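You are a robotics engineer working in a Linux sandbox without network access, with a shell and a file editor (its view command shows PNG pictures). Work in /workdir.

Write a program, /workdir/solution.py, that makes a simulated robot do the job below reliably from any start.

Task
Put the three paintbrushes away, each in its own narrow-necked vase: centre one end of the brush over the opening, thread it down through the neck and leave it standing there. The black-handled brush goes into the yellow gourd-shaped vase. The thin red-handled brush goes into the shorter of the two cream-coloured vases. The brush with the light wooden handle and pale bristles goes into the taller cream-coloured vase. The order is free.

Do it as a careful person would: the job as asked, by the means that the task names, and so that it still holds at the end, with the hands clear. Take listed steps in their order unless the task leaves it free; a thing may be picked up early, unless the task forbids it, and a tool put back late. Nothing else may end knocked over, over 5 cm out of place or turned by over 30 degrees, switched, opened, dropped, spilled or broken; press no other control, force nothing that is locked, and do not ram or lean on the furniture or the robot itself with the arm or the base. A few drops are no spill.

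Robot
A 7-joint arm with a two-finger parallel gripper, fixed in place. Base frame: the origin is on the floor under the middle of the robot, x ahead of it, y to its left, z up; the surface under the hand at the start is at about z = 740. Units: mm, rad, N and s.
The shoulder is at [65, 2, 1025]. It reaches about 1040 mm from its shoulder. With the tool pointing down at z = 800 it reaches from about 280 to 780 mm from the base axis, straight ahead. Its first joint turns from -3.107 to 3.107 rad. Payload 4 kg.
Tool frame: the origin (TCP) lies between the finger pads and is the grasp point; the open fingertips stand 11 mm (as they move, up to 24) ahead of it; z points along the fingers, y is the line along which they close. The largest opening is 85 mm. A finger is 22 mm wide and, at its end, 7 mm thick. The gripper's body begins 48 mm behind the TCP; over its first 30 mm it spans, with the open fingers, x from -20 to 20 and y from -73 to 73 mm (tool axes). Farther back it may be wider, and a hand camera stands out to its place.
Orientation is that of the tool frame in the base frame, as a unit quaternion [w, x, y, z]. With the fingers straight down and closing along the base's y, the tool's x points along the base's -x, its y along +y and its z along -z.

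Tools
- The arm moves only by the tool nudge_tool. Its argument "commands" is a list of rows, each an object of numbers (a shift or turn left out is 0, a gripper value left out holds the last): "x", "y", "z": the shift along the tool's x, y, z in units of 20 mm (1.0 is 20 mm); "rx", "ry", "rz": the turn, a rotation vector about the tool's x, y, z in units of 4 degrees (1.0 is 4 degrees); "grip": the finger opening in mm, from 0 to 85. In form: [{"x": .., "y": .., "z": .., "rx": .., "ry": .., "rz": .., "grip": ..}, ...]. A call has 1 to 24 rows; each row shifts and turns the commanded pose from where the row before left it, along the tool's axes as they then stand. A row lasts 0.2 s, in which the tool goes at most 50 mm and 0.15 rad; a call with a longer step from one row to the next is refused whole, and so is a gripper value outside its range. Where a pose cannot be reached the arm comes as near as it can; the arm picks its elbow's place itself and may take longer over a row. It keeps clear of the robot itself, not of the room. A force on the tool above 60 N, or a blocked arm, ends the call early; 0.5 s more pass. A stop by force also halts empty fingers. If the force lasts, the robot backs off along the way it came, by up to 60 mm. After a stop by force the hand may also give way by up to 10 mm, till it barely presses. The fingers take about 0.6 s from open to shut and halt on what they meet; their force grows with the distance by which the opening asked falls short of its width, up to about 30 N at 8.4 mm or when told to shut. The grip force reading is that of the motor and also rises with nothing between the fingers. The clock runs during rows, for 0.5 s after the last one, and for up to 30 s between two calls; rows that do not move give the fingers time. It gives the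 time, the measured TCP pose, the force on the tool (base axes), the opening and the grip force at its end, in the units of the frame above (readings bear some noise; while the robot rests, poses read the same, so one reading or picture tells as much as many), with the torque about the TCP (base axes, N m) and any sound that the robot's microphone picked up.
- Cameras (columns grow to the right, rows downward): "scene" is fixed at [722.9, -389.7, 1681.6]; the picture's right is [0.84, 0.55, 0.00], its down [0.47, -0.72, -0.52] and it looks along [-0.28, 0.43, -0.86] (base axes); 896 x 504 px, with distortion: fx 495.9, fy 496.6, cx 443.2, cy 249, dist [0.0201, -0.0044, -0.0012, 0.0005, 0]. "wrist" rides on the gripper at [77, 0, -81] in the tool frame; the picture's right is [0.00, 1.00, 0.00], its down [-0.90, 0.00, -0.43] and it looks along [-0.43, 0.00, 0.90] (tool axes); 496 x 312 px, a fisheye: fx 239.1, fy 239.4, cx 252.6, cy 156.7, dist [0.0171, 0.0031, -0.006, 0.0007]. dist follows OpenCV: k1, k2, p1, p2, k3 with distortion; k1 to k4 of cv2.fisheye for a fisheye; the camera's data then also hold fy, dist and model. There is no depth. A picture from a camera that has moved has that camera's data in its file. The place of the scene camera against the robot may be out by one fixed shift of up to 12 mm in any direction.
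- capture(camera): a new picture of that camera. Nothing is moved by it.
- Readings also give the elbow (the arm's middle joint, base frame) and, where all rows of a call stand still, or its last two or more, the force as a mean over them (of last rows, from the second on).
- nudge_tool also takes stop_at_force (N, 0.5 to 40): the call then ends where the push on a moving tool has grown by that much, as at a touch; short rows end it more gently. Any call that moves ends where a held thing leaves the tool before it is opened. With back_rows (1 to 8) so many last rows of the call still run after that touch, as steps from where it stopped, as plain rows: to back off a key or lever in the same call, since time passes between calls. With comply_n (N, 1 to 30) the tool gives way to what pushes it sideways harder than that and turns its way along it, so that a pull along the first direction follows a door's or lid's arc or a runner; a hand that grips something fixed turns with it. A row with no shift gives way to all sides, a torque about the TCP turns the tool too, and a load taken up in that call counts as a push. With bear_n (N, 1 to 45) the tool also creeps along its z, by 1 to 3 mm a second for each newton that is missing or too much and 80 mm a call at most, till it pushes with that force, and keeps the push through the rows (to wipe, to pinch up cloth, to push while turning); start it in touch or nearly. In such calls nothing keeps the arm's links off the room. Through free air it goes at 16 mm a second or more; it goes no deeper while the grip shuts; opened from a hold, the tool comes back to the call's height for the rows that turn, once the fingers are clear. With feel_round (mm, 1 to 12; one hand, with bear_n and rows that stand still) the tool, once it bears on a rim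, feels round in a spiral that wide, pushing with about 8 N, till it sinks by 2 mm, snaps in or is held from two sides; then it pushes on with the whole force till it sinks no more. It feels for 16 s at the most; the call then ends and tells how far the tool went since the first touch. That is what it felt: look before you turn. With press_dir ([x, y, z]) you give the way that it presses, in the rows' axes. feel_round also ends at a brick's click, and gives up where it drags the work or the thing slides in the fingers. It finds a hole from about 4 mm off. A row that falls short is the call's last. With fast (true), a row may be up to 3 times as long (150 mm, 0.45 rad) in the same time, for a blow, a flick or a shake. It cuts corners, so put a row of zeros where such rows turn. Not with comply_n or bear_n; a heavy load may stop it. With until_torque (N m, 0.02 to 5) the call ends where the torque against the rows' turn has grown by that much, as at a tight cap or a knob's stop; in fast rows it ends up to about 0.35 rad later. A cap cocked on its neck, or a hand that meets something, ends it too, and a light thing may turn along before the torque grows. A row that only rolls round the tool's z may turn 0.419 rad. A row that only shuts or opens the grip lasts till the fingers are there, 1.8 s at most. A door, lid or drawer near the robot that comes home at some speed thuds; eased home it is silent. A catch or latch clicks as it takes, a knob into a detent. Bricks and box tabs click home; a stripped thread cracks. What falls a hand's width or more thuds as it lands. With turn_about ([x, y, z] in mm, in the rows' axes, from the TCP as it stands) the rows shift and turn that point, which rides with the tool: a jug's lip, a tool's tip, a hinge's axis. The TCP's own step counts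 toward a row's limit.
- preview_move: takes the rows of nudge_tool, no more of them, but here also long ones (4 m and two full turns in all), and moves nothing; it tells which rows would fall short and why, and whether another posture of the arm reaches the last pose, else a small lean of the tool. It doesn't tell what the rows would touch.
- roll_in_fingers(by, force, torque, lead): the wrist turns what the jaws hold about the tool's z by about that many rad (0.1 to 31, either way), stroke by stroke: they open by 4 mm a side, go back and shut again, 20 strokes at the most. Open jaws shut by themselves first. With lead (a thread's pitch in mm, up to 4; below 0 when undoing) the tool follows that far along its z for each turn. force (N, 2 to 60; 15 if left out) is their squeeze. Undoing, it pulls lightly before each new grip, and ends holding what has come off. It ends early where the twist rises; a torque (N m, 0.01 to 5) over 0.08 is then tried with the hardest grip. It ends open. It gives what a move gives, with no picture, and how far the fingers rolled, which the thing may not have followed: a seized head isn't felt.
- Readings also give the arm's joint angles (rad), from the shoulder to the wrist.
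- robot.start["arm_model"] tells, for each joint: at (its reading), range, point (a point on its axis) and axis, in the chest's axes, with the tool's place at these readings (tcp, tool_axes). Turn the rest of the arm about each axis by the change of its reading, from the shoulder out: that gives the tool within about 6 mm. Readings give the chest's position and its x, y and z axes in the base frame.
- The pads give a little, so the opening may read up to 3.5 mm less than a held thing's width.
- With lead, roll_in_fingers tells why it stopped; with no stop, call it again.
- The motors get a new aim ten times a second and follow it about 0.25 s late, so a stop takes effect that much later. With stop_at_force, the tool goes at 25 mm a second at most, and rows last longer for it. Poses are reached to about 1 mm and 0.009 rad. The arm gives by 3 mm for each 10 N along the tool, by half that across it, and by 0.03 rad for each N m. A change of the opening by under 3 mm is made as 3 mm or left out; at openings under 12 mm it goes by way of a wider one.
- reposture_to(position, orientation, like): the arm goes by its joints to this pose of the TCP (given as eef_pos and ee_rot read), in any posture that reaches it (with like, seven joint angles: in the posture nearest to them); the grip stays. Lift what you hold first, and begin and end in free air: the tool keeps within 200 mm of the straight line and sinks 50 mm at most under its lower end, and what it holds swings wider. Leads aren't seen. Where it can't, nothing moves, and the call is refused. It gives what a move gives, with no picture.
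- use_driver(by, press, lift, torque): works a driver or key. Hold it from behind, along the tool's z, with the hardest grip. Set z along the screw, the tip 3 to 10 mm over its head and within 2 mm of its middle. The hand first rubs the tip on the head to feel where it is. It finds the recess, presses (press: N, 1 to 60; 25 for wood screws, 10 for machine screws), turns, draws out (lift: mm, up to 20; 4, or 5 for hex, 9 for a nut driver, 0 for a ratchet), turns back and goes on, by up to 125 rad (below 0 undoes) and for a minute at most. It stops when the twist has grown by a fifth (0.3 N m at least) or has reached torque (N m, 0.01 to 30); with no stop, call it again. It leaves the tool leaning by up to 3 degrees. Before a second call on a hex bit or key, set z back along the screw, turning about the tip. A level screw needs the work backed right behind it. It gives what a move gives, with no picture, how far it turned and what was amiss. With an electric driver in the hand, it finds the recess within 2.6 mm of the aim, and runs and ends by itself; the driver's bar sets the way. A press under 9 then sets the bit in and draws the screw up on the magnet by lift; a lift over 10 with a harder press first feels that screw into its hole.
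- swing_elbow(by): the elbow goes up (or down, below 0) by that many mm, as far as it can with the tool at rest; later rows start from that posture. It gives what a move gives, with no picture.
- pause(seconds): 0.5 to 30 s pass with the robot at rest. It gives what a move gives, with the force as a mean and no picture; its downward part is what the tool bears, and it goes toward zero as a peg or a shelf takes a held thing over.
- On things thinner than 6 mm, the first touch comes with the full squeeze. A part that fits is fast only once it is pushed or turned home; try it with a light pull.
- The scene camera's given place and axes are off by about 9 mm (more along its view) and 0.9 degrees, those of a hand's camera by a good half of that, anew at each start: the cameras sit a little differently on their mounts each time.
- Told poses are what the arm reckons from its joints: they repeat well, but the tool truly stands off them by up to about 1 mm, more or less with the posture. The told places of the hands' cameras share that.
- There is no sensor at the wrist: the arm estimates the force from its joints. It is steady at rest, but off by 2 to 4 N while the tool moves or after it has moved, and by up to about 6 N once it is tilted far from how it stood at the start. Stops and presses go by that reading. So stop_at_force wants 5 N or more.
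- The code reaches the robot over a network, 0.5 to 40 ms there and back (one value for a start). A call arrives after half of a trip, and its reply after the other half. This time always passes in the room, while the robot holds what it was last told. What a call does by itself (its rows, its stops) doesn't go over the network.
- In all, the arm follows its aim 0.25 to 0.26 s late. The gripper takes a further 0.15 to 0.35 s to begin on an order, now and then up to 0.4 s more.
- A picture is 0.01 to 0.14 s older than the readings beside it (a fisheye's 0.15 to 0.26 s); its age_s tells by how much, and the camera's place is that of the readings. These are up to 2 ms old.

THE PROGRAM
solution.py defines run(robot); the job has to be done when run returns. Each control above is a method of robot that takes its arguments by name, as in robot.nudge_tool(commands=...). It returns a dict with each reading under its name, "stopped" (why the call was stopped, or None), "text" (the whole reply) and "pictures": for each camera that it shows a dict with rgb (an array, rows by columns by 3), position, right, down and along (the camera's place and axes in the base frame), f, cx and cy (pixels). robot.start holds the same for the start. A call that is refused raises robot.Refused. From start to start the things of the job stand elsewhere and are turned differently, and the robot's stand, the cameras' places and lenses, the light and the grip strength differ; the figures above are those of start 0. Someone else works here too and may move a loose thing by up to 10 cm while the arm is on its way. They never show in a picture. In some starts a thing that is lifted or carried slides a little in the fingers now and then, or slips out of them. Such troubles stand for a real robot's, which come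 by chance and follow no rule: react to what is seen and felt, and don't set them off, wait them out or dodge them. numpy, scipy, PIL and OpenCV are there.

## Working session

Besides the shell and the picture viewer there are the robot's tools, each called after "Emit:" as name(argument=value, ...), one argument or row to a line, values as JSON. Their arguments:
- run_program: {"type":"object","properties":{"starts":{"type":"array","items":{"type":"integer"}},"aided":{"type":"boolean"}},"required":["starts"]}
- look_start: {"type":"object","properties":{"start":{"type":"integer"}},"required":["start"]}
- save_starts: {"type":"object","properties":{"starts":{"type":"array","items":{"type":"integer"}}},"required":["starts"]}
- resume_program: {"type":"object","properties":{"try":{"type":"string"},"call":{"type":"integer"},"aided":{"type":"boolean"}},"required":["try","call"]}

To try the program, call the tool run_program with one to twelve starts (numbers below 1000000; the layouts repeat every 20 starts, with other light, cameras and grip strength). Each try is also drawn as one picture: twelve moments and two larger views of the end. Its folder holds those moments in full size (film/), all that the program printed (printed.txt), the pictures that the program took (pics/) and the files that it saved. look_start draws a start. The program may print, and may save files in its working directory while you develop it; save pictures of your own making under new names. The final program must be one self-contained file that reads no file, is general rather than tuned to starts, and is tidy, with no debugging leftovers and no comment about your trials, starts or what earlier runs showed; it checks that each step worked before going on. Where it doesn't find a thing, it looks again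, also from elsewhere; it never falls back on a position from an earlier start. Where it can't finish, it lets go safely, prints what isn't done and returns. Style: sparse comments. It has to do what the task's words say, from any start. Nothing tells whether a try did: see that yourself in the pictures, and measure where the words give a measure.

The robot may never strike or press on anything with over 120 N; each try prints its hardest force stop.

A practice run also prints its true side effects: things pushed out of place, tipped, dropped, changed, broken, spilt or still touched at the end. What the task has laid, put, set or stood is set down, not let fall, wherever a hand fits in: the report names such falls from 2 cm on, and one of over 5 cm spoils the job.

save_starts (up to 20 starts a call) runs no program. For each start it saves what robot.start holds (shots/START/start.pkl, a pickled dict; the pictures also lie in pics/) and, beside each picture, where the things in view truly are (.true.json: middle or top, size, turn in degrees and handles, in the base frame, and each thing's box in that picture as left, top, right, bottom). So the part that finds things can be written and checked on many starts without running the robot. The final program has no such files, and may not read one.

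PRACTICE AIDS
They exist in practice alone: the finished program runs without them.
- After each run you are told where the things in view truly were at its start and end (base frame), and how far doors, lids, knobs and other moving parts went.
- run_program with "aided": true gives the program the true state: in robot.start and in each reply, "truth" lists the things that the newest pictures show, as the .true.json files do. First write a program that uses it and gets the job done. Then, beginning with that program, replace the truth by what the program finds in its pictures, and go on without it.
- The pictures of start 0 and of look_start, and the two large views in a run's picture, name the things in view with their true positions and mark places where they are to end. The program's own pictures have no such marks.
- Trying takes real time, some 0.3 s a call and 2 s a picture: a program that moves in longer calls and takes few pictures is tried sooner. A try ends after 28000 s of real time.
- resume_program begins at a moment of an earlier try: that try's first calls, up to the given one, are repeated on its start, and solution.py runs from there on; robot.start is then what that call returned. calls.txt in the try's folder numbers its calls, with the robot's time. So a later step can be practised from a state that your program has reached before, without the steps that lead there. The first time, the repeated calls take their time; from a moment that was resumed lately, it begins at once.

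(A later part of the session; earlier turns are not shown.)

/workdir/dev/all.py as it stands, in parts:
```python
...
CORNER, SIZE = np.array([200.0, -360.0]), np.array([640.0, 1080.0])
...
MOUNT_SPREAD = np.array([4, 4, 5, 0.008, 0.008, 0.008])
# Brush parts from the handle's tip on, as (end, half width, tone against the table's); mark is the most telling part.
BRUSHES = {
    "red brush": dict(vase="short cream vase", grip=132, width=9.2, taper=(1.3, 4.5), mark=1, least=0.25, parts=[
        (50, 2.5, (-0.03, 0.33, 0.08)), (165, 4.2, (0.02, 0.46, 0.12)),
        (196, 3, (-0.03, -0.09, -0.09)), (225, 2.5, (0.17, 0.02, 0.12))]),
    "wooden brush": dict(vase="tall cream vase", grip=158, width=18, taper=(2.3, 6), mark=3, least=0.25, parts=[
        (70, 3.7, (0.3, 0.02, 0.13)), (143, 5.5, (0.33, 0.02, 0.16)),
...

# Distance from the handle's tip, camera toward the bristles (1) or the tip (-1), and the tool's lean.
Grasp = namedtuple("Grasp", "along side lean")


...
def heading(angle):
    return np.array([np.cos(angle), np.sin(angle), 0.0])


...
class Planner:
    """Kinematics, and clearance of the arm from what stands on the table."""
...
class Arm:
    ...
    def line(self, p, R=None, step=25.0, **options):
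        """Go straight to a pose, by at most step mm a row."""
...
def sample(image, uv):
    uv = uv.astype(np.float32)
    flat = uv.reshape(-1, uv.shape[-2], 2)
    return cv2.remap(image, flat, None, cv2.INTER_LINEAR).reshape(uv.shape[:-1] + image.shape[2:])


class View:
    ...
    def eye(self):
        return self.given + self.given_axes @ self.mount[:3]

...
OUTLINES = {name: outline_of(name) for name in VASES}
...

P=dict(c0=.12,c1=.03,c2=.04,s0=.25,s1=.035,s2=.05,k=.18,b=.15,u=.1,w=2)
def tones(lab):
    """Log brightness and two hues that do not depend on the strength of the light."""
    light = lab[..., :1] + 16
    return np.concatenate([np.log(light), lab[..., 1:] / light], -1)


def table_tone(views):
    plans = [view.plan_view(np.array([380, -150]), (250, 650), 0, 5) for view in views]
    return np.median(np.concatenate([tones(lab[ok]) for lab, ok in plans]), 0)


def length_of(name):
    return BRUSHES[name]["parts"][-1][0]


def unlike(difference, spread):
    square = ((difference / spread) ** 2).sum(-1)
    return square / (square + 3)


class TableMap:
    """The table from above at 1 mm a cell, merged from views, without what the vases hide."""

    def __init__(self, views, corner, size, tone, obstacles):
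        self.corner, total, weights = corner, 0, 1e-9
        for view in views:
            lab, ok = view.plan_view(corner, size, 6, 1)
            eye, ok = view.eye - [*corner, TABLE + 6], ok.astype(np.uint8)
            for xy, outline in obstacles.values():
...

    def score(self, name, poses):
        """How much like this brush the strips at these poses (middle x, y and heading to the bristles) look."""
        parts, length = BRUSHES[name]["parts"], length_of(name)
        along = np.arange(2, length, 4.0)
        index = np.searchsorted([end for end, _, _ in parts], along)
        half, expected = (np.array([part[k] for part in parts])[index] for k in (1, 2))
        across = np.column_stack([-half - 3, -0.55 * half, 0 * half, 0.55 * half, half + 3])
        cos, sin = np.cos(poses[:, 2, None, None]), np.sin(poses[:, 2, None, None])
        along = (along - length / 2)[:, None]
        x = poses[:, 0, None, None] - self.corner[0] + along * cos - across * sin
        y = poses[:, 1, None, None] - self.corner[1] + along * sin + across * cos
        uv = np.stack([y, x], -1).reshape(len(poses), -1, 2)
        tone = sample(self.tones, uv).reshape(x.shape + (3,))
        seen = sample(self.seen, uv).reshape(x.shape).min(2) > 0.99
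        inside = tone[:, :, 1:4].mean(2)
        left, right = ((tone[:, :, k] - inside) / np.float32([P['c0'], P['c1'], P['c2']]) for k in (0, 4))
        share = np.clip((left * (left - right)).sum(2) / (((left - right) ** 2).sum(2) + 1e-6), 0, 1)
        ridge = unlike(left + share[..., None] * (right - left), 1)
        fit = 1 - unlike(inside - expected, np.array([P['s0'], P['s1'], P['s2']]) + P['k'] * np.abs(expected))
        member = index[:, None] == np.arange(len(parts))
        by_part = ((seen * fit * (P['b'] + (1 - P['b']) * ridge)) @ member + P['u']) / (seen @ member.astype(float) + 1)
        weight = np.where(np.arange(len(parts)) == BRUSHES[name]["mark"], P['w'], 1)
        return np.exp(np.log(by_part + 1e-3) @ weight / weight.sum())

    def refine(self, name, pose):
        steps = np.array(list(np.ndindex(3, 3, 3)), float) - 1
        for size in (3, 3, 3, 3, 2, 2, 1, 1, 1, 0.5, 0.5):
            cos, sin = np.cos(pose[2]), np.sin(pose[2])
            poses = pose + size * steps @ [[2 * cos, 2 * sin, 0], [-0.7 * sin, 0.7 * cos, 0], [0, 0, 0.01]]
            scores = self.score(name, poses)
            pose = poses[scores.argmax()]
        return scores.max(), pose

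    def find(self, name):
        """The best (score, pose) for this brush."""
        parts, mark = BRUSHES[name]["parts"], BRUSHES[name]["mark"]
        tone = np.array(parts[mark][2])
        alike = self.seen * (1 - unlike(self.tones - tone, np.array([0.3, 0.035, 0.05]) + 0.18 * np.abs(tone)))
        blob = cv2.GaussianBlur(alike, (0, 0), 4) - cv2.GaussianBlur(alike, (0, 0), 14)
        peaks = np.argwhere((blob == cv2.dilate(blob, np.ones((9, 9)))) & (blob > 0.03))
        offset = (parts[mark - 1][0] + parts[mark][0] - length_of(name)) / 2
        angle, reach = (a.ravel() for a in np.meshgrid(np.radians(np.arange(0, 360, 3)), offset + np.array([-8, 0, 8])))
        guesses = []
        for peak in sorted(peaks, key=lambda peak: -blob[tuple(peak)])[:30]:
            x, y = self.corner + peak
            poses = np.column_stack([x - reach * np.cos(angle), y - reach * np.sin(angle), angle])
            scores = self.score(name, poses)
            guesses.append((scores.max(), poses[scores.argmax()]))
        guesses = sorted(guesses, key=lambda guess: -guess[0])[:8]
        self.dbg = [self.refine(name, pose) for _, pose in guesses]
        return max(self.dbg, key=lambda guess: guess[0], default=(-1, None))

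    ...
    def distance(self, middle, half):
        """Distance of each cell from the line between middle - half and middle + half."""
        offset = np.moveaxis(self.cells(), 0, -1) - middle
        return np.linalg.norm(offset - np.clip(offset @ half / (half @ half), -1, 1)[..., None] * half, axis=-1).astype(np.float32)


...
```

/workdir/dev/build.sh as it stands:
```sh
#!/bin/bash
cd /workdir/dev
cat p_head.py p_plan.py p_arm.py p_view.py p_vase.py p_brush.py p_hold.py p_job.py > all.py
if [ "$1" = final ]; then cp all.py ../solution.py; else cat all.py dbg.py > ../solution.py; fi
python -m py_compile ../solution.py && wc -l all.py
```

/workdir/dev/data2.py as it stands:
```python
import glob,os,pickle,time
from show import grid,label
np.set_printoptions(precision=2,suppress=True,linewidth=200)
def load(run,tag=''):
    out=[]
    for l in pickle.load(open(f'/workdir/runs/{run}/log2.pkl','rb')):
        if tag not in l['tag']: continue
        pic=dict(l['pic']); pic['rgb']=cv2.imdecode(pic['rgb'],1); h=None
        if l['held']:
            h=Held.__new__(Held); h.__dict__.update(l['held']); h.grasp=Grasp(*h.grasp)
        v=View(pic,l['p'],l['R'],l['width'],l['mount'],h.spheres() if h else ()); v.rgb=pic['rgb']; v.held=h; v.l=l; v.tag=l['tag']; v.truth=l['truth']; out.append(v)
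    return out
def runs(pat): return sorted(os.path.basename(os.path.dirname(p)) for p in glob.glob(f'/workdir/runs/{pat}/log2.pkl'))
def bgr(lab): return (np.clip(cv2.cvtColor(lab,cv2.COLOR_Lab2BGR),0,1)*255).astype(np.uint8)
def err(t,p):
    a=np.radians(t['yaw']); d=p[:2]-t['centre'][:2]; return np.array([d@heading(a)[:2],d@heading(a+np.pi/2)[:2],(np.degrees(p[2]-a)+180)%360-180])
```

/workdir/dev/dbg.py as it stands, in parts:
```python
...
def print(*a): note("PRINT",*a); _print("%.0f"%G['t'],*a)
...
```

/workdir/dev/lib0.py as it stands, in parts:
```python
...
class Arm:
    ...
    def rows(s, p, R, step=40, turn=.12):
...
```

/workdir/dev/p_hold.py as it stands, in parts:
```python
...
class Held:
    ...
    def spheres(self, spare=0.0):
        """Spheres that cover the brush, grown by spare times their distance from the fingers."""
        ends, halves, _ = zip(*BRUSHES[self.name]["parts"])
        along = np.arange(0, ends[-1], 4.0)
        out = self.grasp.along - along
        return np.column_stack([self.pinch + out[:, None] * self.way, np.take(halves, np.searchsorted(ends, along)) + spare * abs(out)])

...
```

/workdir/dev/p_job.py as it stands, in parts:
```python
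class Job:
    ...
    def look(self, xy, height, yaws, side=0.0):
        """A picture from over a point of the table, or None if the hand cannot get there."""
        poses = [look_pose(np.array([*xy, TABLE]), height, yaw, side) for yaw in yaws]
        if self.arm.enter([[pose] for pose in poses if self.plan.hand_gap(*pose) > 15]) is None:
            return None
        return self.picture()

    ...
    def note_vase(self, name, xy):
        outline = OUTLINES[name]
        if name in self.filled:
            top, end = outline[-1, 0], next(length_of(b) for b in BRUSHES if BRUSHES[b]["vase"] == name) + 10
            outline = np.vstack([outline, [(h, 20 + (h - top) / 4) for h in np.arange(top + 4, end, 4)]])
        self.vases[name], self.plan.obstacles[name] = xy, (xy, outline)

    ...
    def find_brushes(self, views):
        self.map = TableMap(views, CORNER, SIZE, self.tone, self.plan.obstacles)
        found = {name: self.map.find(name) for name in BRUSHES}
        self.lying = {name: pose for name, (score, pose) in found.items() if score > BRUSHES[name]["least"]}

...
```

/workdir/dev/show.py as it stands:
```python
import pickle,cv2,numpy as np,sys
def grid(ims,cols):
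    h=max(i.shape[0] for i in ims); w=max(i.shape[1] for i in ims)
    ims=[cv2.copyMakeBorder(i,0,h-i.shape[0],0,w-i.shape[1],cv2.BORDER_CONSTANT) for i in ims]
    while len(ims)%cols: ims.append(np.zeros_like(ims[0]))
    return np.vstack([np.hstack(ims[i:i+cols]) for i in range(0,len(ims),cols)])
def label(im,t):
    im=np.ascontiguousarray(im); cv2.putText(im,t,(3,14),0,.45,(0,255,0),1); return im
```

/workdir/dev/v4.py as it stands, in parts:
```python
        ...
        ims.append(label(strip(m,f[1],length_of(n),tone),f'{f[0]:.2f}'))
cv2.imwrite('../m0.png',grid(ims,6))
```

```bash
cd /workdir/dev; cat > v7.py <<'E'
exec(open('all.py').read()); exec(open('data2.py').read())
from scipy.ndimage import median_filter
D={n:[] for n in BRUSHES}
for run in runs('006*')+runs('007*'):
    V=load(run,'get_bearings'); A=load(run)
    nxt=A[len(V)].l; T={}
    for v in V: v.mount=nxt['mount']; T.update(v.truth)
    tone=table_tone(V); ob={n:(xy,OUTLINES[n]) for n,xy in nxt['vases'].items()}
    for n in BRUSHES:
        t=T.get(n)
        if t is None: continue
        c=np.array(t['centre'][:2]); p0=np.array([*c,np.radians(t['yaw'])])
        near_=sorted(V,key=lambda v:np.linalg.norm(v.eye[:2]-c))
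        for vs in (V,near_[:1]):
            m=TableMap(vs,c-150,(300,300),tone,ob); s,p=m.refine(n,p0)
            if np.abs(err(t,p)).max()>5: p=p0
            L=length_of(n); S,Tt=np.meshgrid(np.arange(-10,L+11.),np.arange(-16,17.)); S=S-L/2
            co,si=np.cos(p[2]),np.sin(p[2]); uv=np.stack([p[1]-m.corner[1]+S*si+Tt*co,p[0]-m.corner[0]+S*co-Tt*si],-1)
            x=sample(m.tones,uv); x[sample(m.seen,uv)<.99]=np.nan; D[n].append(x)
    print(run,tone)
pickle.dump(D,open('strips.pkl','wb'))
E
python v7.py; cat > v8.py <<'E'
import pickle,numpy as np,cv2
D=pickle.load(open('strips.pkl','rb')); rows=[]
for n,X in D.items():
    X=np.array(X); ins=X[:,15:18].mean(1); fl=(X[:,2:5].mean(1)+X[:,-5:-2].mean(1))/2
    row=[]
    for k,(Y,sc) in enumerate([(ins[...,0],.8),(ins[...,0]-fl[...,0],.8),(ins[...,1],.25 if 'red' not in n else .7),(ins[...,2],.3)]):
        im=np.full((300,380,3),255,np.uint8); cv2.line(im,(0,150),(380,150),(200,200,200))
        for g in (-.2,-.1,.1,.2): cv2.line(im,(0,int(150-g/sc*150)),(380,int(150-g/sc*150)),(235,235,235))
        for i,y in enumerate(Y):
            ok=~np.isnan(y); pts=np.column_stack([np.arange(len(y))*1.5,150-y/sc*150])[ok].astype(np.int32)
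            cv2.polylines(im,[pts],False,(200,0,0) if i%2==0 else (0,120,255),1)
        cv2.putText(im,n+' '+['L','L-flank','a','b'][k],(3,14),0,.5,(0,0,0)); row.append(im)
    rows.append(np.hstack(row))
    M=np.nanmedian(X,0); 
    rows.append(np.hstack([cv2.resize(np.pad(np.dstack([np.clip(128+M[...,k]*s,0,255)]*3).astype(np.uint8),((0,0),(0,253-M.shape[1]),(0,0))),(506,66)) for k,s in enumerate((250,700,700))]+[np.zeros((66,2,3),np.uint8)]))
cv2.imwrite('../m0.png',np.vstack(rows))
E
python v8.py
```

```text
006_start0 [4.12 0.18 0.34]
006_start1 [3.66 0.19 0.33]
006_start2 [3.99 0.13 0.32]
006_start3 [3.93 0.12 0.22]
007_start20 [4.08 0.18 0.32]
007_start21 [3.92 0.12 0.27]
007_start22 [3.94 0.13 0.29]
007_start23 [3.86 0.17 0.28]
007_start24 [3.89 0.15 0.27]
007_start25 [3.83 0.17 0.28]
007_start26 [3.91 0.11 0.23]
007_start27 [4.11 0.13 0.3 ]
007_start28 [4.1  0.19 0.28]
007_start29 [4.1  0.14 0.32]
```

View /workdir/m0.png

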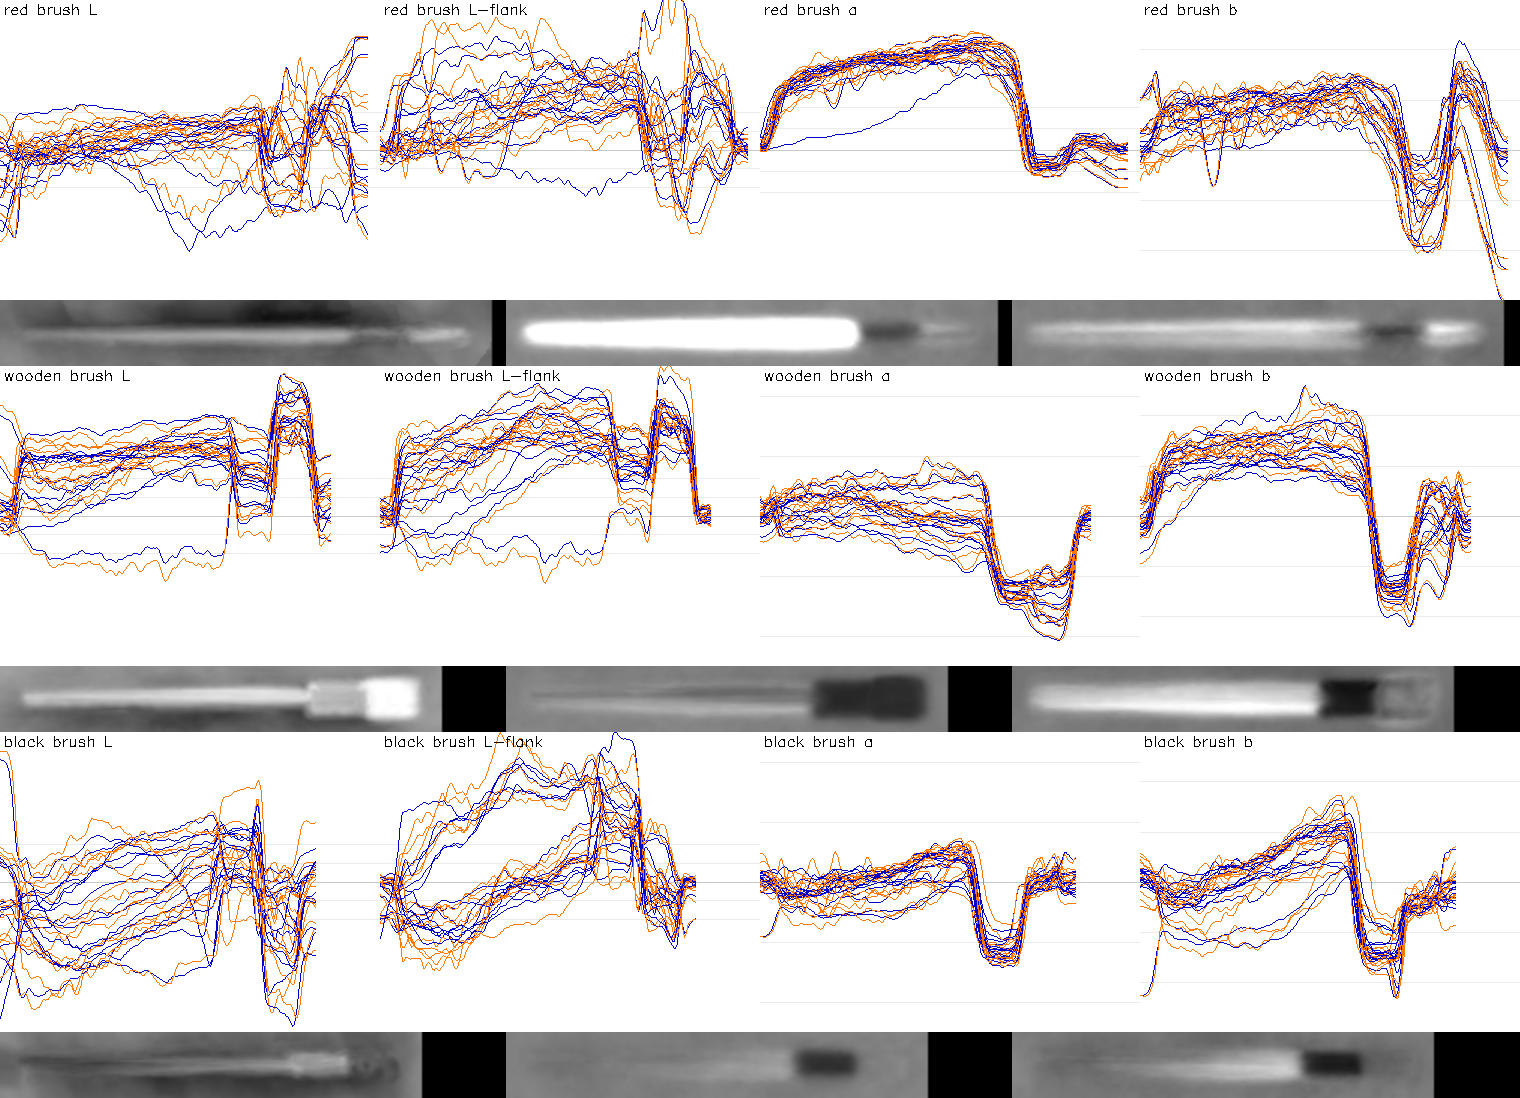

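```bash
cd /workdir/dev; python - <<'E'
import pickle,numpy as np
np.set_printoptions(precision=3,suppress=True,linewidth=200)
D=pickle.load(open('strips.pkl','rb'))
exec(open('p_head.py').read())
for n,X in D.items():
    X=np.array(X); print(n); s0=0
    for end,half,t in BRUSHES[n]['parts']:
        k=int(round(.55*half)); ins=(X[:,16-k]+X[:,16]+X[:,16+k])/3
        seg=ins[:,10+s0+2:10+end-2].reshape(-1,3); med=np.nanmedian(seg,0)
        print('  ',end,med,np.nanpercentile(np.abs(seg-med),80,0)/1.28); s0=end
E
```

```text
red brush
   50 [-0.005  0.334  0.07 ] [0.078 0.056 0.035]
   165 [0.043 0.426 0.098] [0.096 0.055 0.032]
   196 [-0.06  -0.061 -0.063] [0.196 0.033 0.076]
   225 [0.169 0.017 0.095] [0.176 0.049 0.076]
wooden brush
   70 [0.233 0.022 0.121] [0.122 0.026 0.028]
   143 [0.276 0.009 0.132] [0.102 0.036 0.036]
   172 [ 0.256 -0.118 -0.141] [0.16  0.019 0.03 ]
   200 [ 0.496 -0.115 -0.016] [0.11  0.039 0.052]
black brush
   60 [-0.194 -0.014 -0.023] [0.188 0.019 0.038]
   100 [-0.083  0.008  0.033] [0.201 0.024 0.043]
   134 [-0.009  0.034  0.085] [0.149 0.02  0.038]
   163 [ 0.099 -0.106 -0.133] [0.137 0.02  0.035]
   190 [-0.168 -0.001 -0.044] [0.192 0.016 0.019]
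```

```bash
cd /workdir/dev; python - <<'E'
import re
h=open('p_head.py').read()
a=h.index('# Brush parts'); b=h.index('\n\n# Distance from the handle')
h=h[:a]+'''# Brush parts from the handle's tip on, as (end, half width, tone against the table's, spread of that tone).
BRUSHES = {
    "red brush": dict(vase="short cream vase", grip=132, width=9.2, taper=(1.3, 4.5), mark=1, parts=[
        (50, 2.5, (0, 0.33, 0.07), (0.2, 0.07, 0.04)), (165, 4.2, (0.04, 0.43, 0.1), (0.2, 0.07, 0.04)),
        (196, 3, (-0.06, -0.06, -0.07), (0.3, 0.04, 0.08)), (225, 2.5, (0.17, 0.02, 0.1), (0.25, 0.05, 0.07))]),
    "wooden brush": dict(vase="tall cream vase", grip=158, width=18, taper=(2.3, 6), mark=2, parts=[
        (70, 3.7, (0.23, 0.02, 0.12), (0.2, 0.03, 0.035)), (143, 5.5, (0.28, 0.01, 0.135), (0.2, 0.04, 0.04)),
        (172, 8.5, (0.22, -0.12, -0.14), (0.2, 0.02, 0.03)), (200, 9, (0.5, -0.125, -0.015), (0.15, 0.04, 0.05))]),
    "black brush": dict(vase="gourd vase", grip=152, width=12, taper=(2, 5.3), mark=3, parts=[
        (60, 3, (-0.19, -0.015, -0.02), (0.25, 0.02, 0.04)), (100, 4.5, (-0.08, 0.01, 0.035), (0.25, 0.025, 0.04)),
        (134, 5, (0, 0.035, 0.085), (0.25, 0.02, 0.04)), (163, 6, (0.1, -0.11, -0.135), (0.2, 0.02, 0.035)),
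        (190, 6, (-0.2, 0, -0.04), (0.2, 0.02, 0.025))]),
}
'''+h[b:]
open('p_head.py','w').write(h)
s=open('p_brush.py').read()
a=s.index('    def score(self'); b=s.index('    def refine')
s=s[:a]+'''    def strips(self, name, poses):
        """Tones across the brush every 4 mm along it (outer two beside it), whether seen, and each one's part."""
        parts, length = BRUSHES[name]["parts"], length_of(name)
        along = np.arange(2, length, 4.0)
        index = np.searchsorted([part[0] for part in parts], along)
        half = np.array([part[1] for part in parts])[index]
        across = np.column_stack([-half - 3.5, -0.5 * half, 0 * half, 0.5 * half, half + 3.5])
        cos, sin = np.cos(poses[:, 2, None, None]), np.sin(poses[:, 2, None, None])
        along = (along - length / 2)[:, None]
        x = poses[:, 0, None, None] - self.corner[0] + along * cos - across * sin
        y = poses[:, 1, None, None] - self.corner[1] + along * sin + across * cos
        uv = np.stack([y, x], -1).reshape(len(poses), -1, 2)
        return sample(self.tones, uv).reshape(x.shape + (3,)), sample(self.seen, uv).reshape(x.shape).min(2) > 0.99, index

    def score(self, name, poses):
        """How much like this brush the strips at these poses (middle x, y and heading to the bristles) look."""
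        return rate(name, *self.strips(name, poses))

'''+s[b:]
s=s.replace("P=dict(c0=.12,c1=.03,c2=.04,s0=.25,s1=.035,s2=.05,k=.18,b=.15,u=.1,w=2)\n","P=dict(c0=.12,c1=.03,c2=.04,s=4,b=.15,u=.15,w=2,f=.01,r=1)\n")
s=s.replace('''class TableMap:''','''def rate(name, tone, seen, index):
    parts = BRUSHES[name]["parts"]
    expected, spread = (np.float32([part[k] for part in parts])[index] for k in (2, 3))
    inside = tone[:, :, 1:4].mean(2)
    left, right = ((tone[:, :, k] - inside) / np.float32([P['c0'], P['c1'], P['c2']]) for k in (0, 4))
    share = np.clip((left * (left - right)).sum(2) / (((left - right) ** 2).sum(2) + 1e-6), 0, 1)
    ridge = unlike(left + share[..., None] * (right - left), 1)
    fit = (1 + (((inside - expected) / spread) ** 2).sum(2) / P['s'] / 3) ** -3
    member = index[:, None] == np.arange(len(parts))
    by_part = np.where(seen, fit * (P['b'] + (1 - P['b']) * ridge), P['u']) @ member / member.sum(0)
    weight = np.where(np.arange(len(parts)) == BRUSHES[name]["mark"], P['w'], 1)
    return np.exp(np.log(by_part + P['f']) @ weight / weight.sum())


class TableMap:''')
s=s.replace("np.array([0.3, 0.035, 0.05]) + 0.18 * np.abs(tone)))","1.5 * np.array(parts[mark][3])))")
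open('p_brush.py','w').write(s)
j=open('p_job.py').read().replace('BRUSHES[name]["least"]','LEAST'); open('p_job.py','w').write(j)
h=open('p_head.py').read().replace("SWEEP =","LEAST = 0.22\nSWEEP ="); open('p_head.py','w').write(h)
E
./build.sh; cat > w1.py <<'E'
# builds maps (merged / single) and mines candidates
exec(open('all.py').read()); exec(open('data2.py').read())
import sys,multiprocessing as mp
def cases(run):
    A=load(run); V=[v for v in A if 'get_bearings' in v.tag]; nxt=A[len(V)].l
    for v in V: v.mount=nxt['mount']
    tone=table_tone(V)
    def obst(l):
        j=Job.__new__(Job); j.filled=l['filled']; j.vases={}; j.plan=Planner.__new__(Planner); j.plan.obstacles={}; j.plan.far=765
        for n,xy in l['vases'].items(): j.note_vase(n,xy)
        return j.plan.obstacles
    T={}
    for v in V: T.update(v.truth)
    yield 'survey',V,CORNER,SIZE,tone,obst(nxt),T,list(BRUSHES)
    last=[v for v in A if v.tag=='work/survey/look'][-8:]
    if last: yield 'survey',last,CORNER,SIZE,tone,obst(last[-1].l),last[-1].truth,list(BRUSHES)
    for n in BRUSHES:
        if n not in T: continue
        c=np.array(T[n]['centre'][:2],float); v=min(V,key=lambda v:np.linalg.norm(v.eye[:2]-c))
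        if not any('locate' in v.tag for v in A): yield 'single',[v],c-230,(460,460),tone,obst(nxt),T,[n]
    for v in A:
        if v.tag.endswith('seek_brush/look') or v.tag.endswith('locate/look'):
            yield 'close',[v],v.eye[:2]-230,(460,460),tone,obst(v.l),v.truth,[v.l['name']]
def mine(run):
    out=[]
    for kind,V,corner,size,tone,ob,T,names in cases(run):
        m=TableMap(V,corner,size,tone,ob)
        for n in names:
            m.find(n); t=T.get(n); lying=t is not None and t['centre'][2]<760
            pos=None
            if lying:
                p0=np.array([*t['centre'][:2],np.radians(t['yaw'])]); s,p=m.refine(n,p0)
                pos=(s,p,err(t,p),any(np.abs(err(t,g[1])).max()<8 for g in m.dbg))
            neg=[g for g in m.dbg if not lying or np.abs(err(t,g[1])).max()>15]
            neg=sorted(neg,key=lambda g:-g[0])
            out.append(dict(run=run,kind=kind,name=n,time=V[0].l['time'],pos=pos,ps=pos and m.strips(n,pos[1][None]),neg=[(g[0],g[1],err(t,g[1]) if t else 0) for g in neg],ns=m.strips(n,np.array([g[1] for g in neg])) if neg else None))
    return out
if __name__=='__main__':
    R=[r for p in sys.argv[1:] for r in runs(p)]
    with mp.Pool(2) as P_: out=sum(P_.map(mine,R),[])
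    pickle.dump(out,open('mined.pkl','wb'))
    for n in BRUSHES:
        for kind in ('survey','single','close'):
            o=[x for x in out if x['name']==n and x['kind']==kind]
            if not o: continue
            ps=np.sort([x['pos'][0] for x in o if x['pos']]); ns=-np.sort([-x['neg'][0][0] for x in o if x['neg']])
            e=np.abs([x['pos'][2] for x in o if x['pos']])
            print(n,kind,len(ps),'pos',ps[:6],np.median(ps).round(2),'neg',ns[:6],'missed',sum(not x['pos'][3] for x in o if x['pos']),'err',np.percentile(e,95,0))
E
export OMP_NUM_THREADS=1; time python w1.py '006*' '007*'
```

```text
1017 all.pymultiprocessing.pool.RemoteTraceback: 
"""
Traceback (most recent call last):
  File "/workdir/dev/w1.py", line 26, in mine
    for kind,V,corner,size,tone,ob,T,names in cases(run):
                                              ~~~~~^^^^^
  File "/workdir/dev/w1.py", line 5, in cases
    A=load(run); V=[v for v in A if 'get_bearings' in v.tag]; nxt=A[len(V)].l
  File "<string>", line 11, in load
  File "<string>", line 663, in spheres
ValueError: too many values to unpack (expected 3)
"""

The above exception was the direct cause of the following exception:

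Traceback (most recent call last):
  File "/workdir/dev/w1.py", line 40, in <module>
    with mp.Pool(2) as P_: out=sum(P_.map(mine,R),[])
                                   ~~~~~~^^^^^^^^
ValueError: too many values to unpack (expected 3)

real	0m1.444s
user	0m1.893s
sys	0m0.338s
```

```bash
cd /workdir/dev; sed -i 's/ends, halves, _ = zip/ends, halves, *_ = zip/' p_hold.py; ./build.sh; export OMP_NUM_THREADS=1; time python w1.py '006*' '007*'
```

```text
1017 all.py
red brush survey 18 pos [0.13 0.33 0.41 0.43 0.43 0.46] 0.59 neg [0.3  0.29 0.29 0.29 0.28 0.28] missed 1 err [6.93 5.   1.8 ]
red brush single 14 pos [0.43 0.44 0.44 0.49 0.52 0.53] 0.58 neg [0.34 0.31 0.3  0.3  0.29 0.29] missed 0 err [5.7  2.97 1.45]
red brush close 60 pos [0.08 0.17 0.45 0.5  0.53 0.53] 0.58 neg [0.31 0.31 0.31 0.31 0.3  0.3 ] missed 2 err [3.05 2.8  1.15]
wooden brush survey 17 pos [0.35 0.36 0.47 0.47 0.47 0.54] 0.58 neg [0.27 0.26 0.26 0.25 0.24 0.24] missed 0 err [2.28 4.65 1.95]
wooden brush single 14 pos [0.38 0.5  0.5  0.51 0.53 0.53] 0.54 neg [0.29 0.26 0.25 0.25 0.21 0.21] missed 0 err [2.38 3.53 1.83]
wooden brush close 48 pos [0.31 0.31 0.32 0.32 0.33 0.33] 0.49 neg [0.28 0.27 0.27 0.26 0.26 0.26] missed 0 err [4.   2.68 1.43]
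black brush survey 14 pos [0.27 0.3  0.31 0.37 0.37 0.38] 0.38 neg [0.26 0.26 0.26 0.24 0.24 0.24] missed 0 err [3.72 3.58 3.18]
black brush single 14 pos [0.2  0.26 0.33 0.34 0.37 0.38] 0.39 neg [0.24 0.24 0.24 0.23 0.22 0.21] missed 0 err [6.07 4.26 3.44]
black brush close 2 pos [0.47 0.53] 0.5 neg [0.18 0.16] missed 0 err [4.   0.35 1.12]
real	1m2.597s
user	1m45.510s
sys	0m4.090s
```

```bash
cd /workdir/dev; cat > w2.py <<'E'
exec(open('all.py').read()); exec(open('data2.py').read())
O=pickle.load(open('mined.pkl','rb'))
def parts(name,tone,seen,index):
    P_=BRUSHES[name]["parts"]; expected,spread=(np.float32([p[k] for p in P_])[index] for k in (2,3))
    inside=tone[:,:,1:4].mean(2); member=index[:,None]==np.arange(len(P_))
    left, right = ((tone[:, :, k] - inside) / np.float32([P['c0'], P['c1'], P['c2']]) for k in (0, 4))
    share = np.clip((left * (left - right)).sum(2) / (((left - right) ** 2).sum(2) + 1e-6), 0, 1)
    ridge = unlike(left + share[..., None] * (right - left), 1)
    fit = (1 + (((inside - expected) / spread) ** 2).sum(2) / P['s'] / 3) ** -3
    return [(x@member/member.sum(0))[0] for x in (fit*seen,ridge*seen,seen*1.)]
for n in BRUSHES:
    print(n); o=[x for x in O if x['name']==n]
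    for x in sorted([x for x in o if x['pos']],key=lambda x:x['pos'][0])[:6]:
        print('  pos',x['run'],x['kind'],int(x['time']),'%.2f'%x['pos'][0],x['pos'][2].round(0),*parts(n,*x['ps']))
    done=set()
    for x in sorted([x for x in o if x['neg']],key=lambda x:-x['neg'][0][0]):
        if x['run'] in done: continue
        done.add(x['run'])
        print('  neg',x['run'],x['kind'],int(x['time']),'%.2f'%x['neg'][0][0],x['neg'][0][1].round(0),np.round(x['neg'][0][2]),*parts(n,*x['ns']))
        if len(done)>7: break
E
python w2.py
```

```text
red brush
  pos 006_start2 close 482 0.08 [-35.  -1.   1.] [0.   0.01 0.07 0.41] [0.   0.03 0.1  0.22] [0.   0.61 1.   1.  ]
  pos 006_start2 survey 530 0.13 [-29.   5.   2.] [0.   0.   0.69 0.56] [0.   0.   0.03 0.02] [0.   0.21 1.   1.  ]
  pos 006_start2 close 485 0.17 [-18.   8.  -6.] [0.   0.   0.43 0.39] [0.   0.   0.09 0.11] [0.   0.   0.62 0.71]
  pos 006_start3 survey 269 0.33 [3. 5. 0.] [0.11 0.49 0.77 0.66] [0.86 0.98 0.32 0.53] [1. 1. 1. 1.]
  pos 007_start26 survey 3 0.41 [ 3. -0. -1.] [0.75 0.63 0.55 0.26] [0.92 0.91 0.21 0.54] [1. 1. 1. 1.]
  pos 006_start0 survey 515 0.43 [-3.  2. -0.] [0.76 0.81 0.71 0.16] [0.89 0.95 0.52 0.52] [1. 1. 1. 1.]
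  neg 007_start21 single 3 0.34 [522.  77.   1.] [50.  2. -0.] [0.76 0.45 0.34 0.  ] [0.92 0.81 0.25 0.  ] [1.   1.   0.62 0.  ]
  neg 006_start0 close 1037 0.31 [ 649. -141.    4.] [ -62.   -2. -178.] [0.67 0.83 0.26 0.52] [0.64 0.96 0.09 0.14] [1. 1. 1. 1.]
  neg 007_start26 single 25 0.30 [581. -73.   3.] [-63.   1. 179.] [0.57 0.72 0.3  0.37] [0.93 0.96 0.1  0.17] [1. 1. 1. 1.]
  neg 007_start25 single 3 0.30 [483. -78.   4.] [-59.  -2. 178.] [0.56 0.69 0.43 0.6 ] [0.56 0.95 0.15 0.08] [1. 1. 1. 1.]
  neg 006_start1 single 38 0.29 [443.  -4.   4.] [ -62.    1. -180.] [0.43 0.77 0.38 0.56] [0.95 0.98 0.07 0.04] [1. 1. 1. 1.]
  neg 006_start2 survey 9 0.29 [ 343. -141.    5.] [43. -1. -2.] [0.48 0.42 0.   0.  ] [0.87 0.72 0.   0.  ] [1.   0.89 0.   0.  ]
  neg 007_start20 single 28 0.29 [ 645. -138.    4.] [ -63.    2. -179.] [0.67 0.79 0.28 0.44] [0.71 0.96 0.07 0.07] [1. 1. 1. 1.]
  neg 006_start3 survey 269 0.29 [ 649. -129.    5.] [27.  6.  1.] [0.22 0.55 0.68 0.46] [0.78 0.82 0.45 0.03] [1. 1. 1. 1.]
wooden brush
  pos 007_start28 close 111 0.31 [ 4.  0. -1.] [0.53 0.42 0.22 0.35] [0.81 0.88 0.92 0.83] [1. 1. 1. 1.]
  pos 007_start28 close 368 0.31 [ 0. -1. -1.] [0.51 0.35 0.22 0.41] [0.8  0.88 0.78 0.92] [1.   1.   0.86 1.  ]
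  pos 007_start28 close 360 0.32 [ 3.  0. -1.] [0.54 0.43 0.22 0.4 ] [0.77 0.89 0.92 0.89] [1. 1. 1. 1.]
  pos 007_start28 close 119 0.32 [ 0.  1. -1.] [0.56 0.44 0.24 0.37] [0.73 0.89 0.9  0.96] [1. 1. 1. 1.]
  pos 007_start28 close 337 0.33 [-0.  0. -1.] [0.54 0.45 0.23 0.41] [0.79 0.89 0.89 0.96] [1. 1. 1. 1.]
  pos 007_start28 close 103 0.33 [ 3.  1. -0.] [0.59 0.45 0.24 0.36] [0.79 0.88 0.9  0.86] [1. 1. 1. 1.]
  neg 007_start21 single 11 0.29 [659. 660.   2.] [ -37. -189.  -35.] [0.83 0.84 0.   0.  ] [0.8  0.81 0.   0.  ] [1. 1. 0. 0.]
  neg 007_start28 close 119 0.28 [674. 554.   5.] [-277.  245.  -15.] [0.   0.   0.58 0.64] [0.   0.   0.56 0.76] [0. 0. 1. 1.]
  neg 007_start25 survey 3 0.27 [658. 690.   2.] [-128. -181.  -74.] [0.54 0.73 0.   0.  ] [0.9  0.74 0.   0.  ] [1.   0.83 0.   0.  ]
  neg 006_start0 survey 515 0.26 [888. 685.   3.] [ 318. -295.  112.] [0.   0.   0.52 0.79] [0.   0.   0.28 0.71] [0.   0.   0.71 1.  ]
  neg 006_start1 survey 6 0.26 [724. 565.   2.] [-152. -184.  -28.] [0.64 0.16 0.63 0.16] [0.33 0.45 0.71 0.8 ] [1. 1. 1. 1.]
  neg 006_start2 close 623 0.26 [726. 452.   5.] [-60. 164.  27.] [0.71 0.22 0.47 0.03] [0.58 0.82 0.52 0.14] [1.   1.   1.   0.29]
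  neg 007_start29 single 8 0.26 [617. 406.   2.] [  91. -169.  -12.] [0.64 0.52 0.   0.  ] [0.73 0.62 0.   0.  ] [1.   0.89 0.   0.  ]
  neg 007_start24 single 15 0.25 [662. 571.   2.] [ 71. 286. 121.] [0.6  0.59 0.   0.  ] [0.63 0.5  0.   0.  ] [1.   0.61 0.   0.  ]
black brush
  pos 007_start24 single 12 0.20 [-1.  3. -1.] [0.74 0.69 0.58 0.08 0.84] [0.14 0.69 0.78 0.62 0.28] [1. 1. 1. 1. 1.]
  pos 007_start26 single 32 0.26 [ 8. -1. -3.] [0.76 0.4  0.4  0.34 0.67] [0.16 0.47 0.82 0.7  0.07] [1. 1. 1. 1. 1.]
  pos 007_start26 survey 3 0.27 [ 0.  1. -4.] [0.71 0.56 0.36 0.54 0.72] [0.12 0.18 0.61 0.92 0.08] [1. 1. 1. 1. 1.]
  pos 007_start24 survey 9 0.30 [-1.  3. -1.] [0.84 0.8  0.81 0.24 0.82] [0.11 0.66 0.78 0.7  0.19] [1. 1. 1. 1. 1.]
  pos 007_start28 survey 15 0.31 [ 2.  1. -1.] [0.44 0.54 0.31 0.75 0.24] [0.44 0.49 0.61 0.87 0.32] [1. 1. 1. 1. 1.]
  pos 007_start28 single 15 0.33 [ 2.  0. -1.] [0.66 0.43 0.32 0.62 0.26] [0.64 0.62 0.73 0.85 0.29] [1. 1. 1. 1. 1.]
  neg 006_start1 survey 306 0.26 [633. 406.   5.] [-414.   80.  -27.] [0.56 0.57 0.48 0.57 0.46] [0.32 0.68 0.37 0.67 0.01] [1. 1. 1. 1. 1.]
  neg 006_start3 survey 6 0.26 [ 268. -339.    3.] [ 46. 461.  15.] [0.74 0.96 0.36 0.54 0.  ] [0.18 0.22 0.29 0.8  0.  ] [1. 1. 1. 1. 0.]
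  neg 006_start0 survey 515 0.24 [679. 410.   5.] [ 293.   93. -157.] [0.53 0.62 0.48 0.28 0.29] [0.3  0.53 0.63 0.66 0.26] [1. 1. 1. 1. 1.]
  neg 007_start21 survey 3 0.24 [631. 406.   5.] [188. 217. -96.] [0.63 0.54 0.4  0.36 0.42] [0.38 0.49 0.43 0.57 0.07] [1. 1. 1. 1. 1.]
  neg 007_start24 survey 9 0.24 [632. -97.   3.] [177. 165. -98.] [0.   0.54 0.58 0.69 0.06] [0.   0.01 0.59 0.89 0.6 ] [0. 1. 1. 1. 1.]
  neg 007_start23 single 17 0.23 [441. 271.   2.] [  25. -173.  -44.] [0.48 0.37 0.44 0.68 0.  ] [0.3  0.68 0.72 0.06 0.  ] [1.   1.   1.   0.71 0.  ]
  neg 007_start20 single 11 0.22 [700. 491.   5.] [ 190. -166. -159.] [0.9  0.68 0.21 0.   0.  ] [0.33 0.45 0.13 0.   0.  ] [1.   1.   0.33 0.   0.  ]
  neg 007_start29 survey 5 0.22 [630. 360.   5.] [-294.  345.  -16.] [0.67 0.37 0.44 0.26 0.49] [0.33 0.64 0.53 0.69 0.09] [1. 1. 1. 1. 1.]
```

```bash
cd /workdir/dev; cat > w3.py <<'E'
exec(open('all.py').read()); exec(open('data2.py').read())
exec(open('w1.py').read().split("def mine")[0].split("import sys")[1].split("\n",1)[1])
np.set_printoptions(precision=3)
D={n:[] for n in BRUSHES}
for run in runs('006*')+runs('007*'):
    done=set()
    for kind,V,corner,size,tone,ob,T,names in cases(run):
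        for n in names:
            t=T.get(n)
            if t is None or t['centre'][2]>760 or (kind=='close' and (n,kind) in done): continue
            done.add((n,kind)); c=np.array(t['centre'][:2],float)
            m=TableMap(V,c-150,(300,300),tone,ob); s,p=m.refine(n,np.array([*c,np.radians(t['yaw'])]))
            x,seen,idx=m.strips(n,p[None])
            if not seen.all(): continue
            ins=np.array([x[0,idx==k,1:4][1:-1].mean((0,1)) for k in range(idx.max()+1)])
            own=table_tone(V)-tone
            loc=np.median(m.tones[(m.distance(p[:2],heading(p[2])[:2]*100)<40)&(m.seen>0)],0)
            D[n].append((ins,own,loc,tone))
pickle.dump(D,open('parts.pkl','wb'))
for n,d in D.items():
    ins,own,loc,tone=(np.array([x[k] for x in d]) for k in range(4)); print(n,len(d),'own',own.std(0),'loc',loc.std(0))
    for k in range(ins.shape[1]):
        y=ins[:,k]; out=[y.mean(0),y.std(0),(y-own).std(0),(y-loc).std(0),np.array([np.polyfit(tone[:,c],y[:,c],1)[0] for c in range(3)]),np.array([np.polyval(np.polyfit(tone[:,c],y[:,c],1),tone[:,c])-y[:,c] for c in range(3)]).std(1)]
        print('  ',*out)
E
time python w3.py
```

```text
red brush 32 own [0.051 0.008 0.013] loc [0.138 0.013 0.018]
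   [-0.008  0.325  0.068] [0.142 0.031 0.024] [0.153 0.032 0.025] [0.158 0.033 0.029] [-0.07   0.036  0.276] [0.142 0.031 0.022]
   [0.027 0.43  0.098] [0.111 0.03  0.023] [0.105 0.032 0.027] [0.085 0.033 0.027] [-0.071 -0.201  0.055] [0.11  0.029 0.023]
   [-0.036 -0.065 -0.085] [0.157 0.023 0.058] [0.153 0.024 0.059] [0.186 0.024 0.054] [-0.05   0.073  0.027] [0.157 0.022 0.058]
   [0.165 0.003 0.071] [0.153 0.051 0.079] [0.14  0.052 0.081] [0.09  0.052 0.079] [ 0.059 -0.623 -0.496] [0.153 0.047 0.077]
wooden brush 33 own [0.028 0.005 0.009] loc [0.098 0.011 0.019]
   [0.22  0.016 0.118] [0.085 0.019 0.021] [0.088 0.018 0.022] [0.128 0.023 0.016] [-0.079 -0.3    0.287] [0.084 0.017 0.019]
   [0.297 0.004 0.134] [0.077 0.03  0.031] [0.078 0.029 0.031] [0.095 0.032 0.03 ] [-0.085 -0.357  0.16 ] [0.076 0.028 0.031]
   [ 0.204 -0.121 -0.145] [0.147 0.011 0.02 ] [0.148 0.011 0.02 ] [0.097 0.015 0.021] [-0.444 -0.245 -0.132] [0.136 0.008 0.02 ]
   [ 0.521 -0.136 -0.024] [0.097 0.033 0.057] [0.096 0.032 0.057] [0.079 0.037 0.063] [ 0.129 -0.553 -0.393] [0.096 0.028 0.055]
black brush 29 own [0.045 0.004 0.008] loc [0.119 0.007 0.014]
   [-0.252 -0.011 -0.019] [0.171 0.009 0.02 ] [0.17  0.009 0.017] [0.164 0.012 0.024] [0.067 0.065 0.107] [0.171 0.009 0.02 ]
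   [-0.142  0.008  0.032] [0.19  0.013 0.024] [0.189 0.012 0.023] [0.164 0.013 0.027] [0.026 0.027 0.245] [0.19  0.013 0.023]
   [-0.043  0.032  0.081] [0.173 0.013 0.026] [0.177 0.012 0.025] [0.12  0.013 0.026] [0.009 0.025 0.114] [0.173 0.013 0.026]
   [ 0.107 -0.106 -0.131] [0.144 0.017 0.026] [0.153 0.018 0.026] [0.134 0.016 0.023] [-0.174 -0.337 -0.2  ] [0.142 0.014 0.025]
   [-0.2    0.    -0.043] [0.197 0.01  0.014] [0.201 0.011 0.016] [0.14  0.01  0.016] [-0.097 -0.118 -0.059] [0.196 0.01  0.014]
real	0m14.607s
user	0m14.072s
sys	0m0.857s
```

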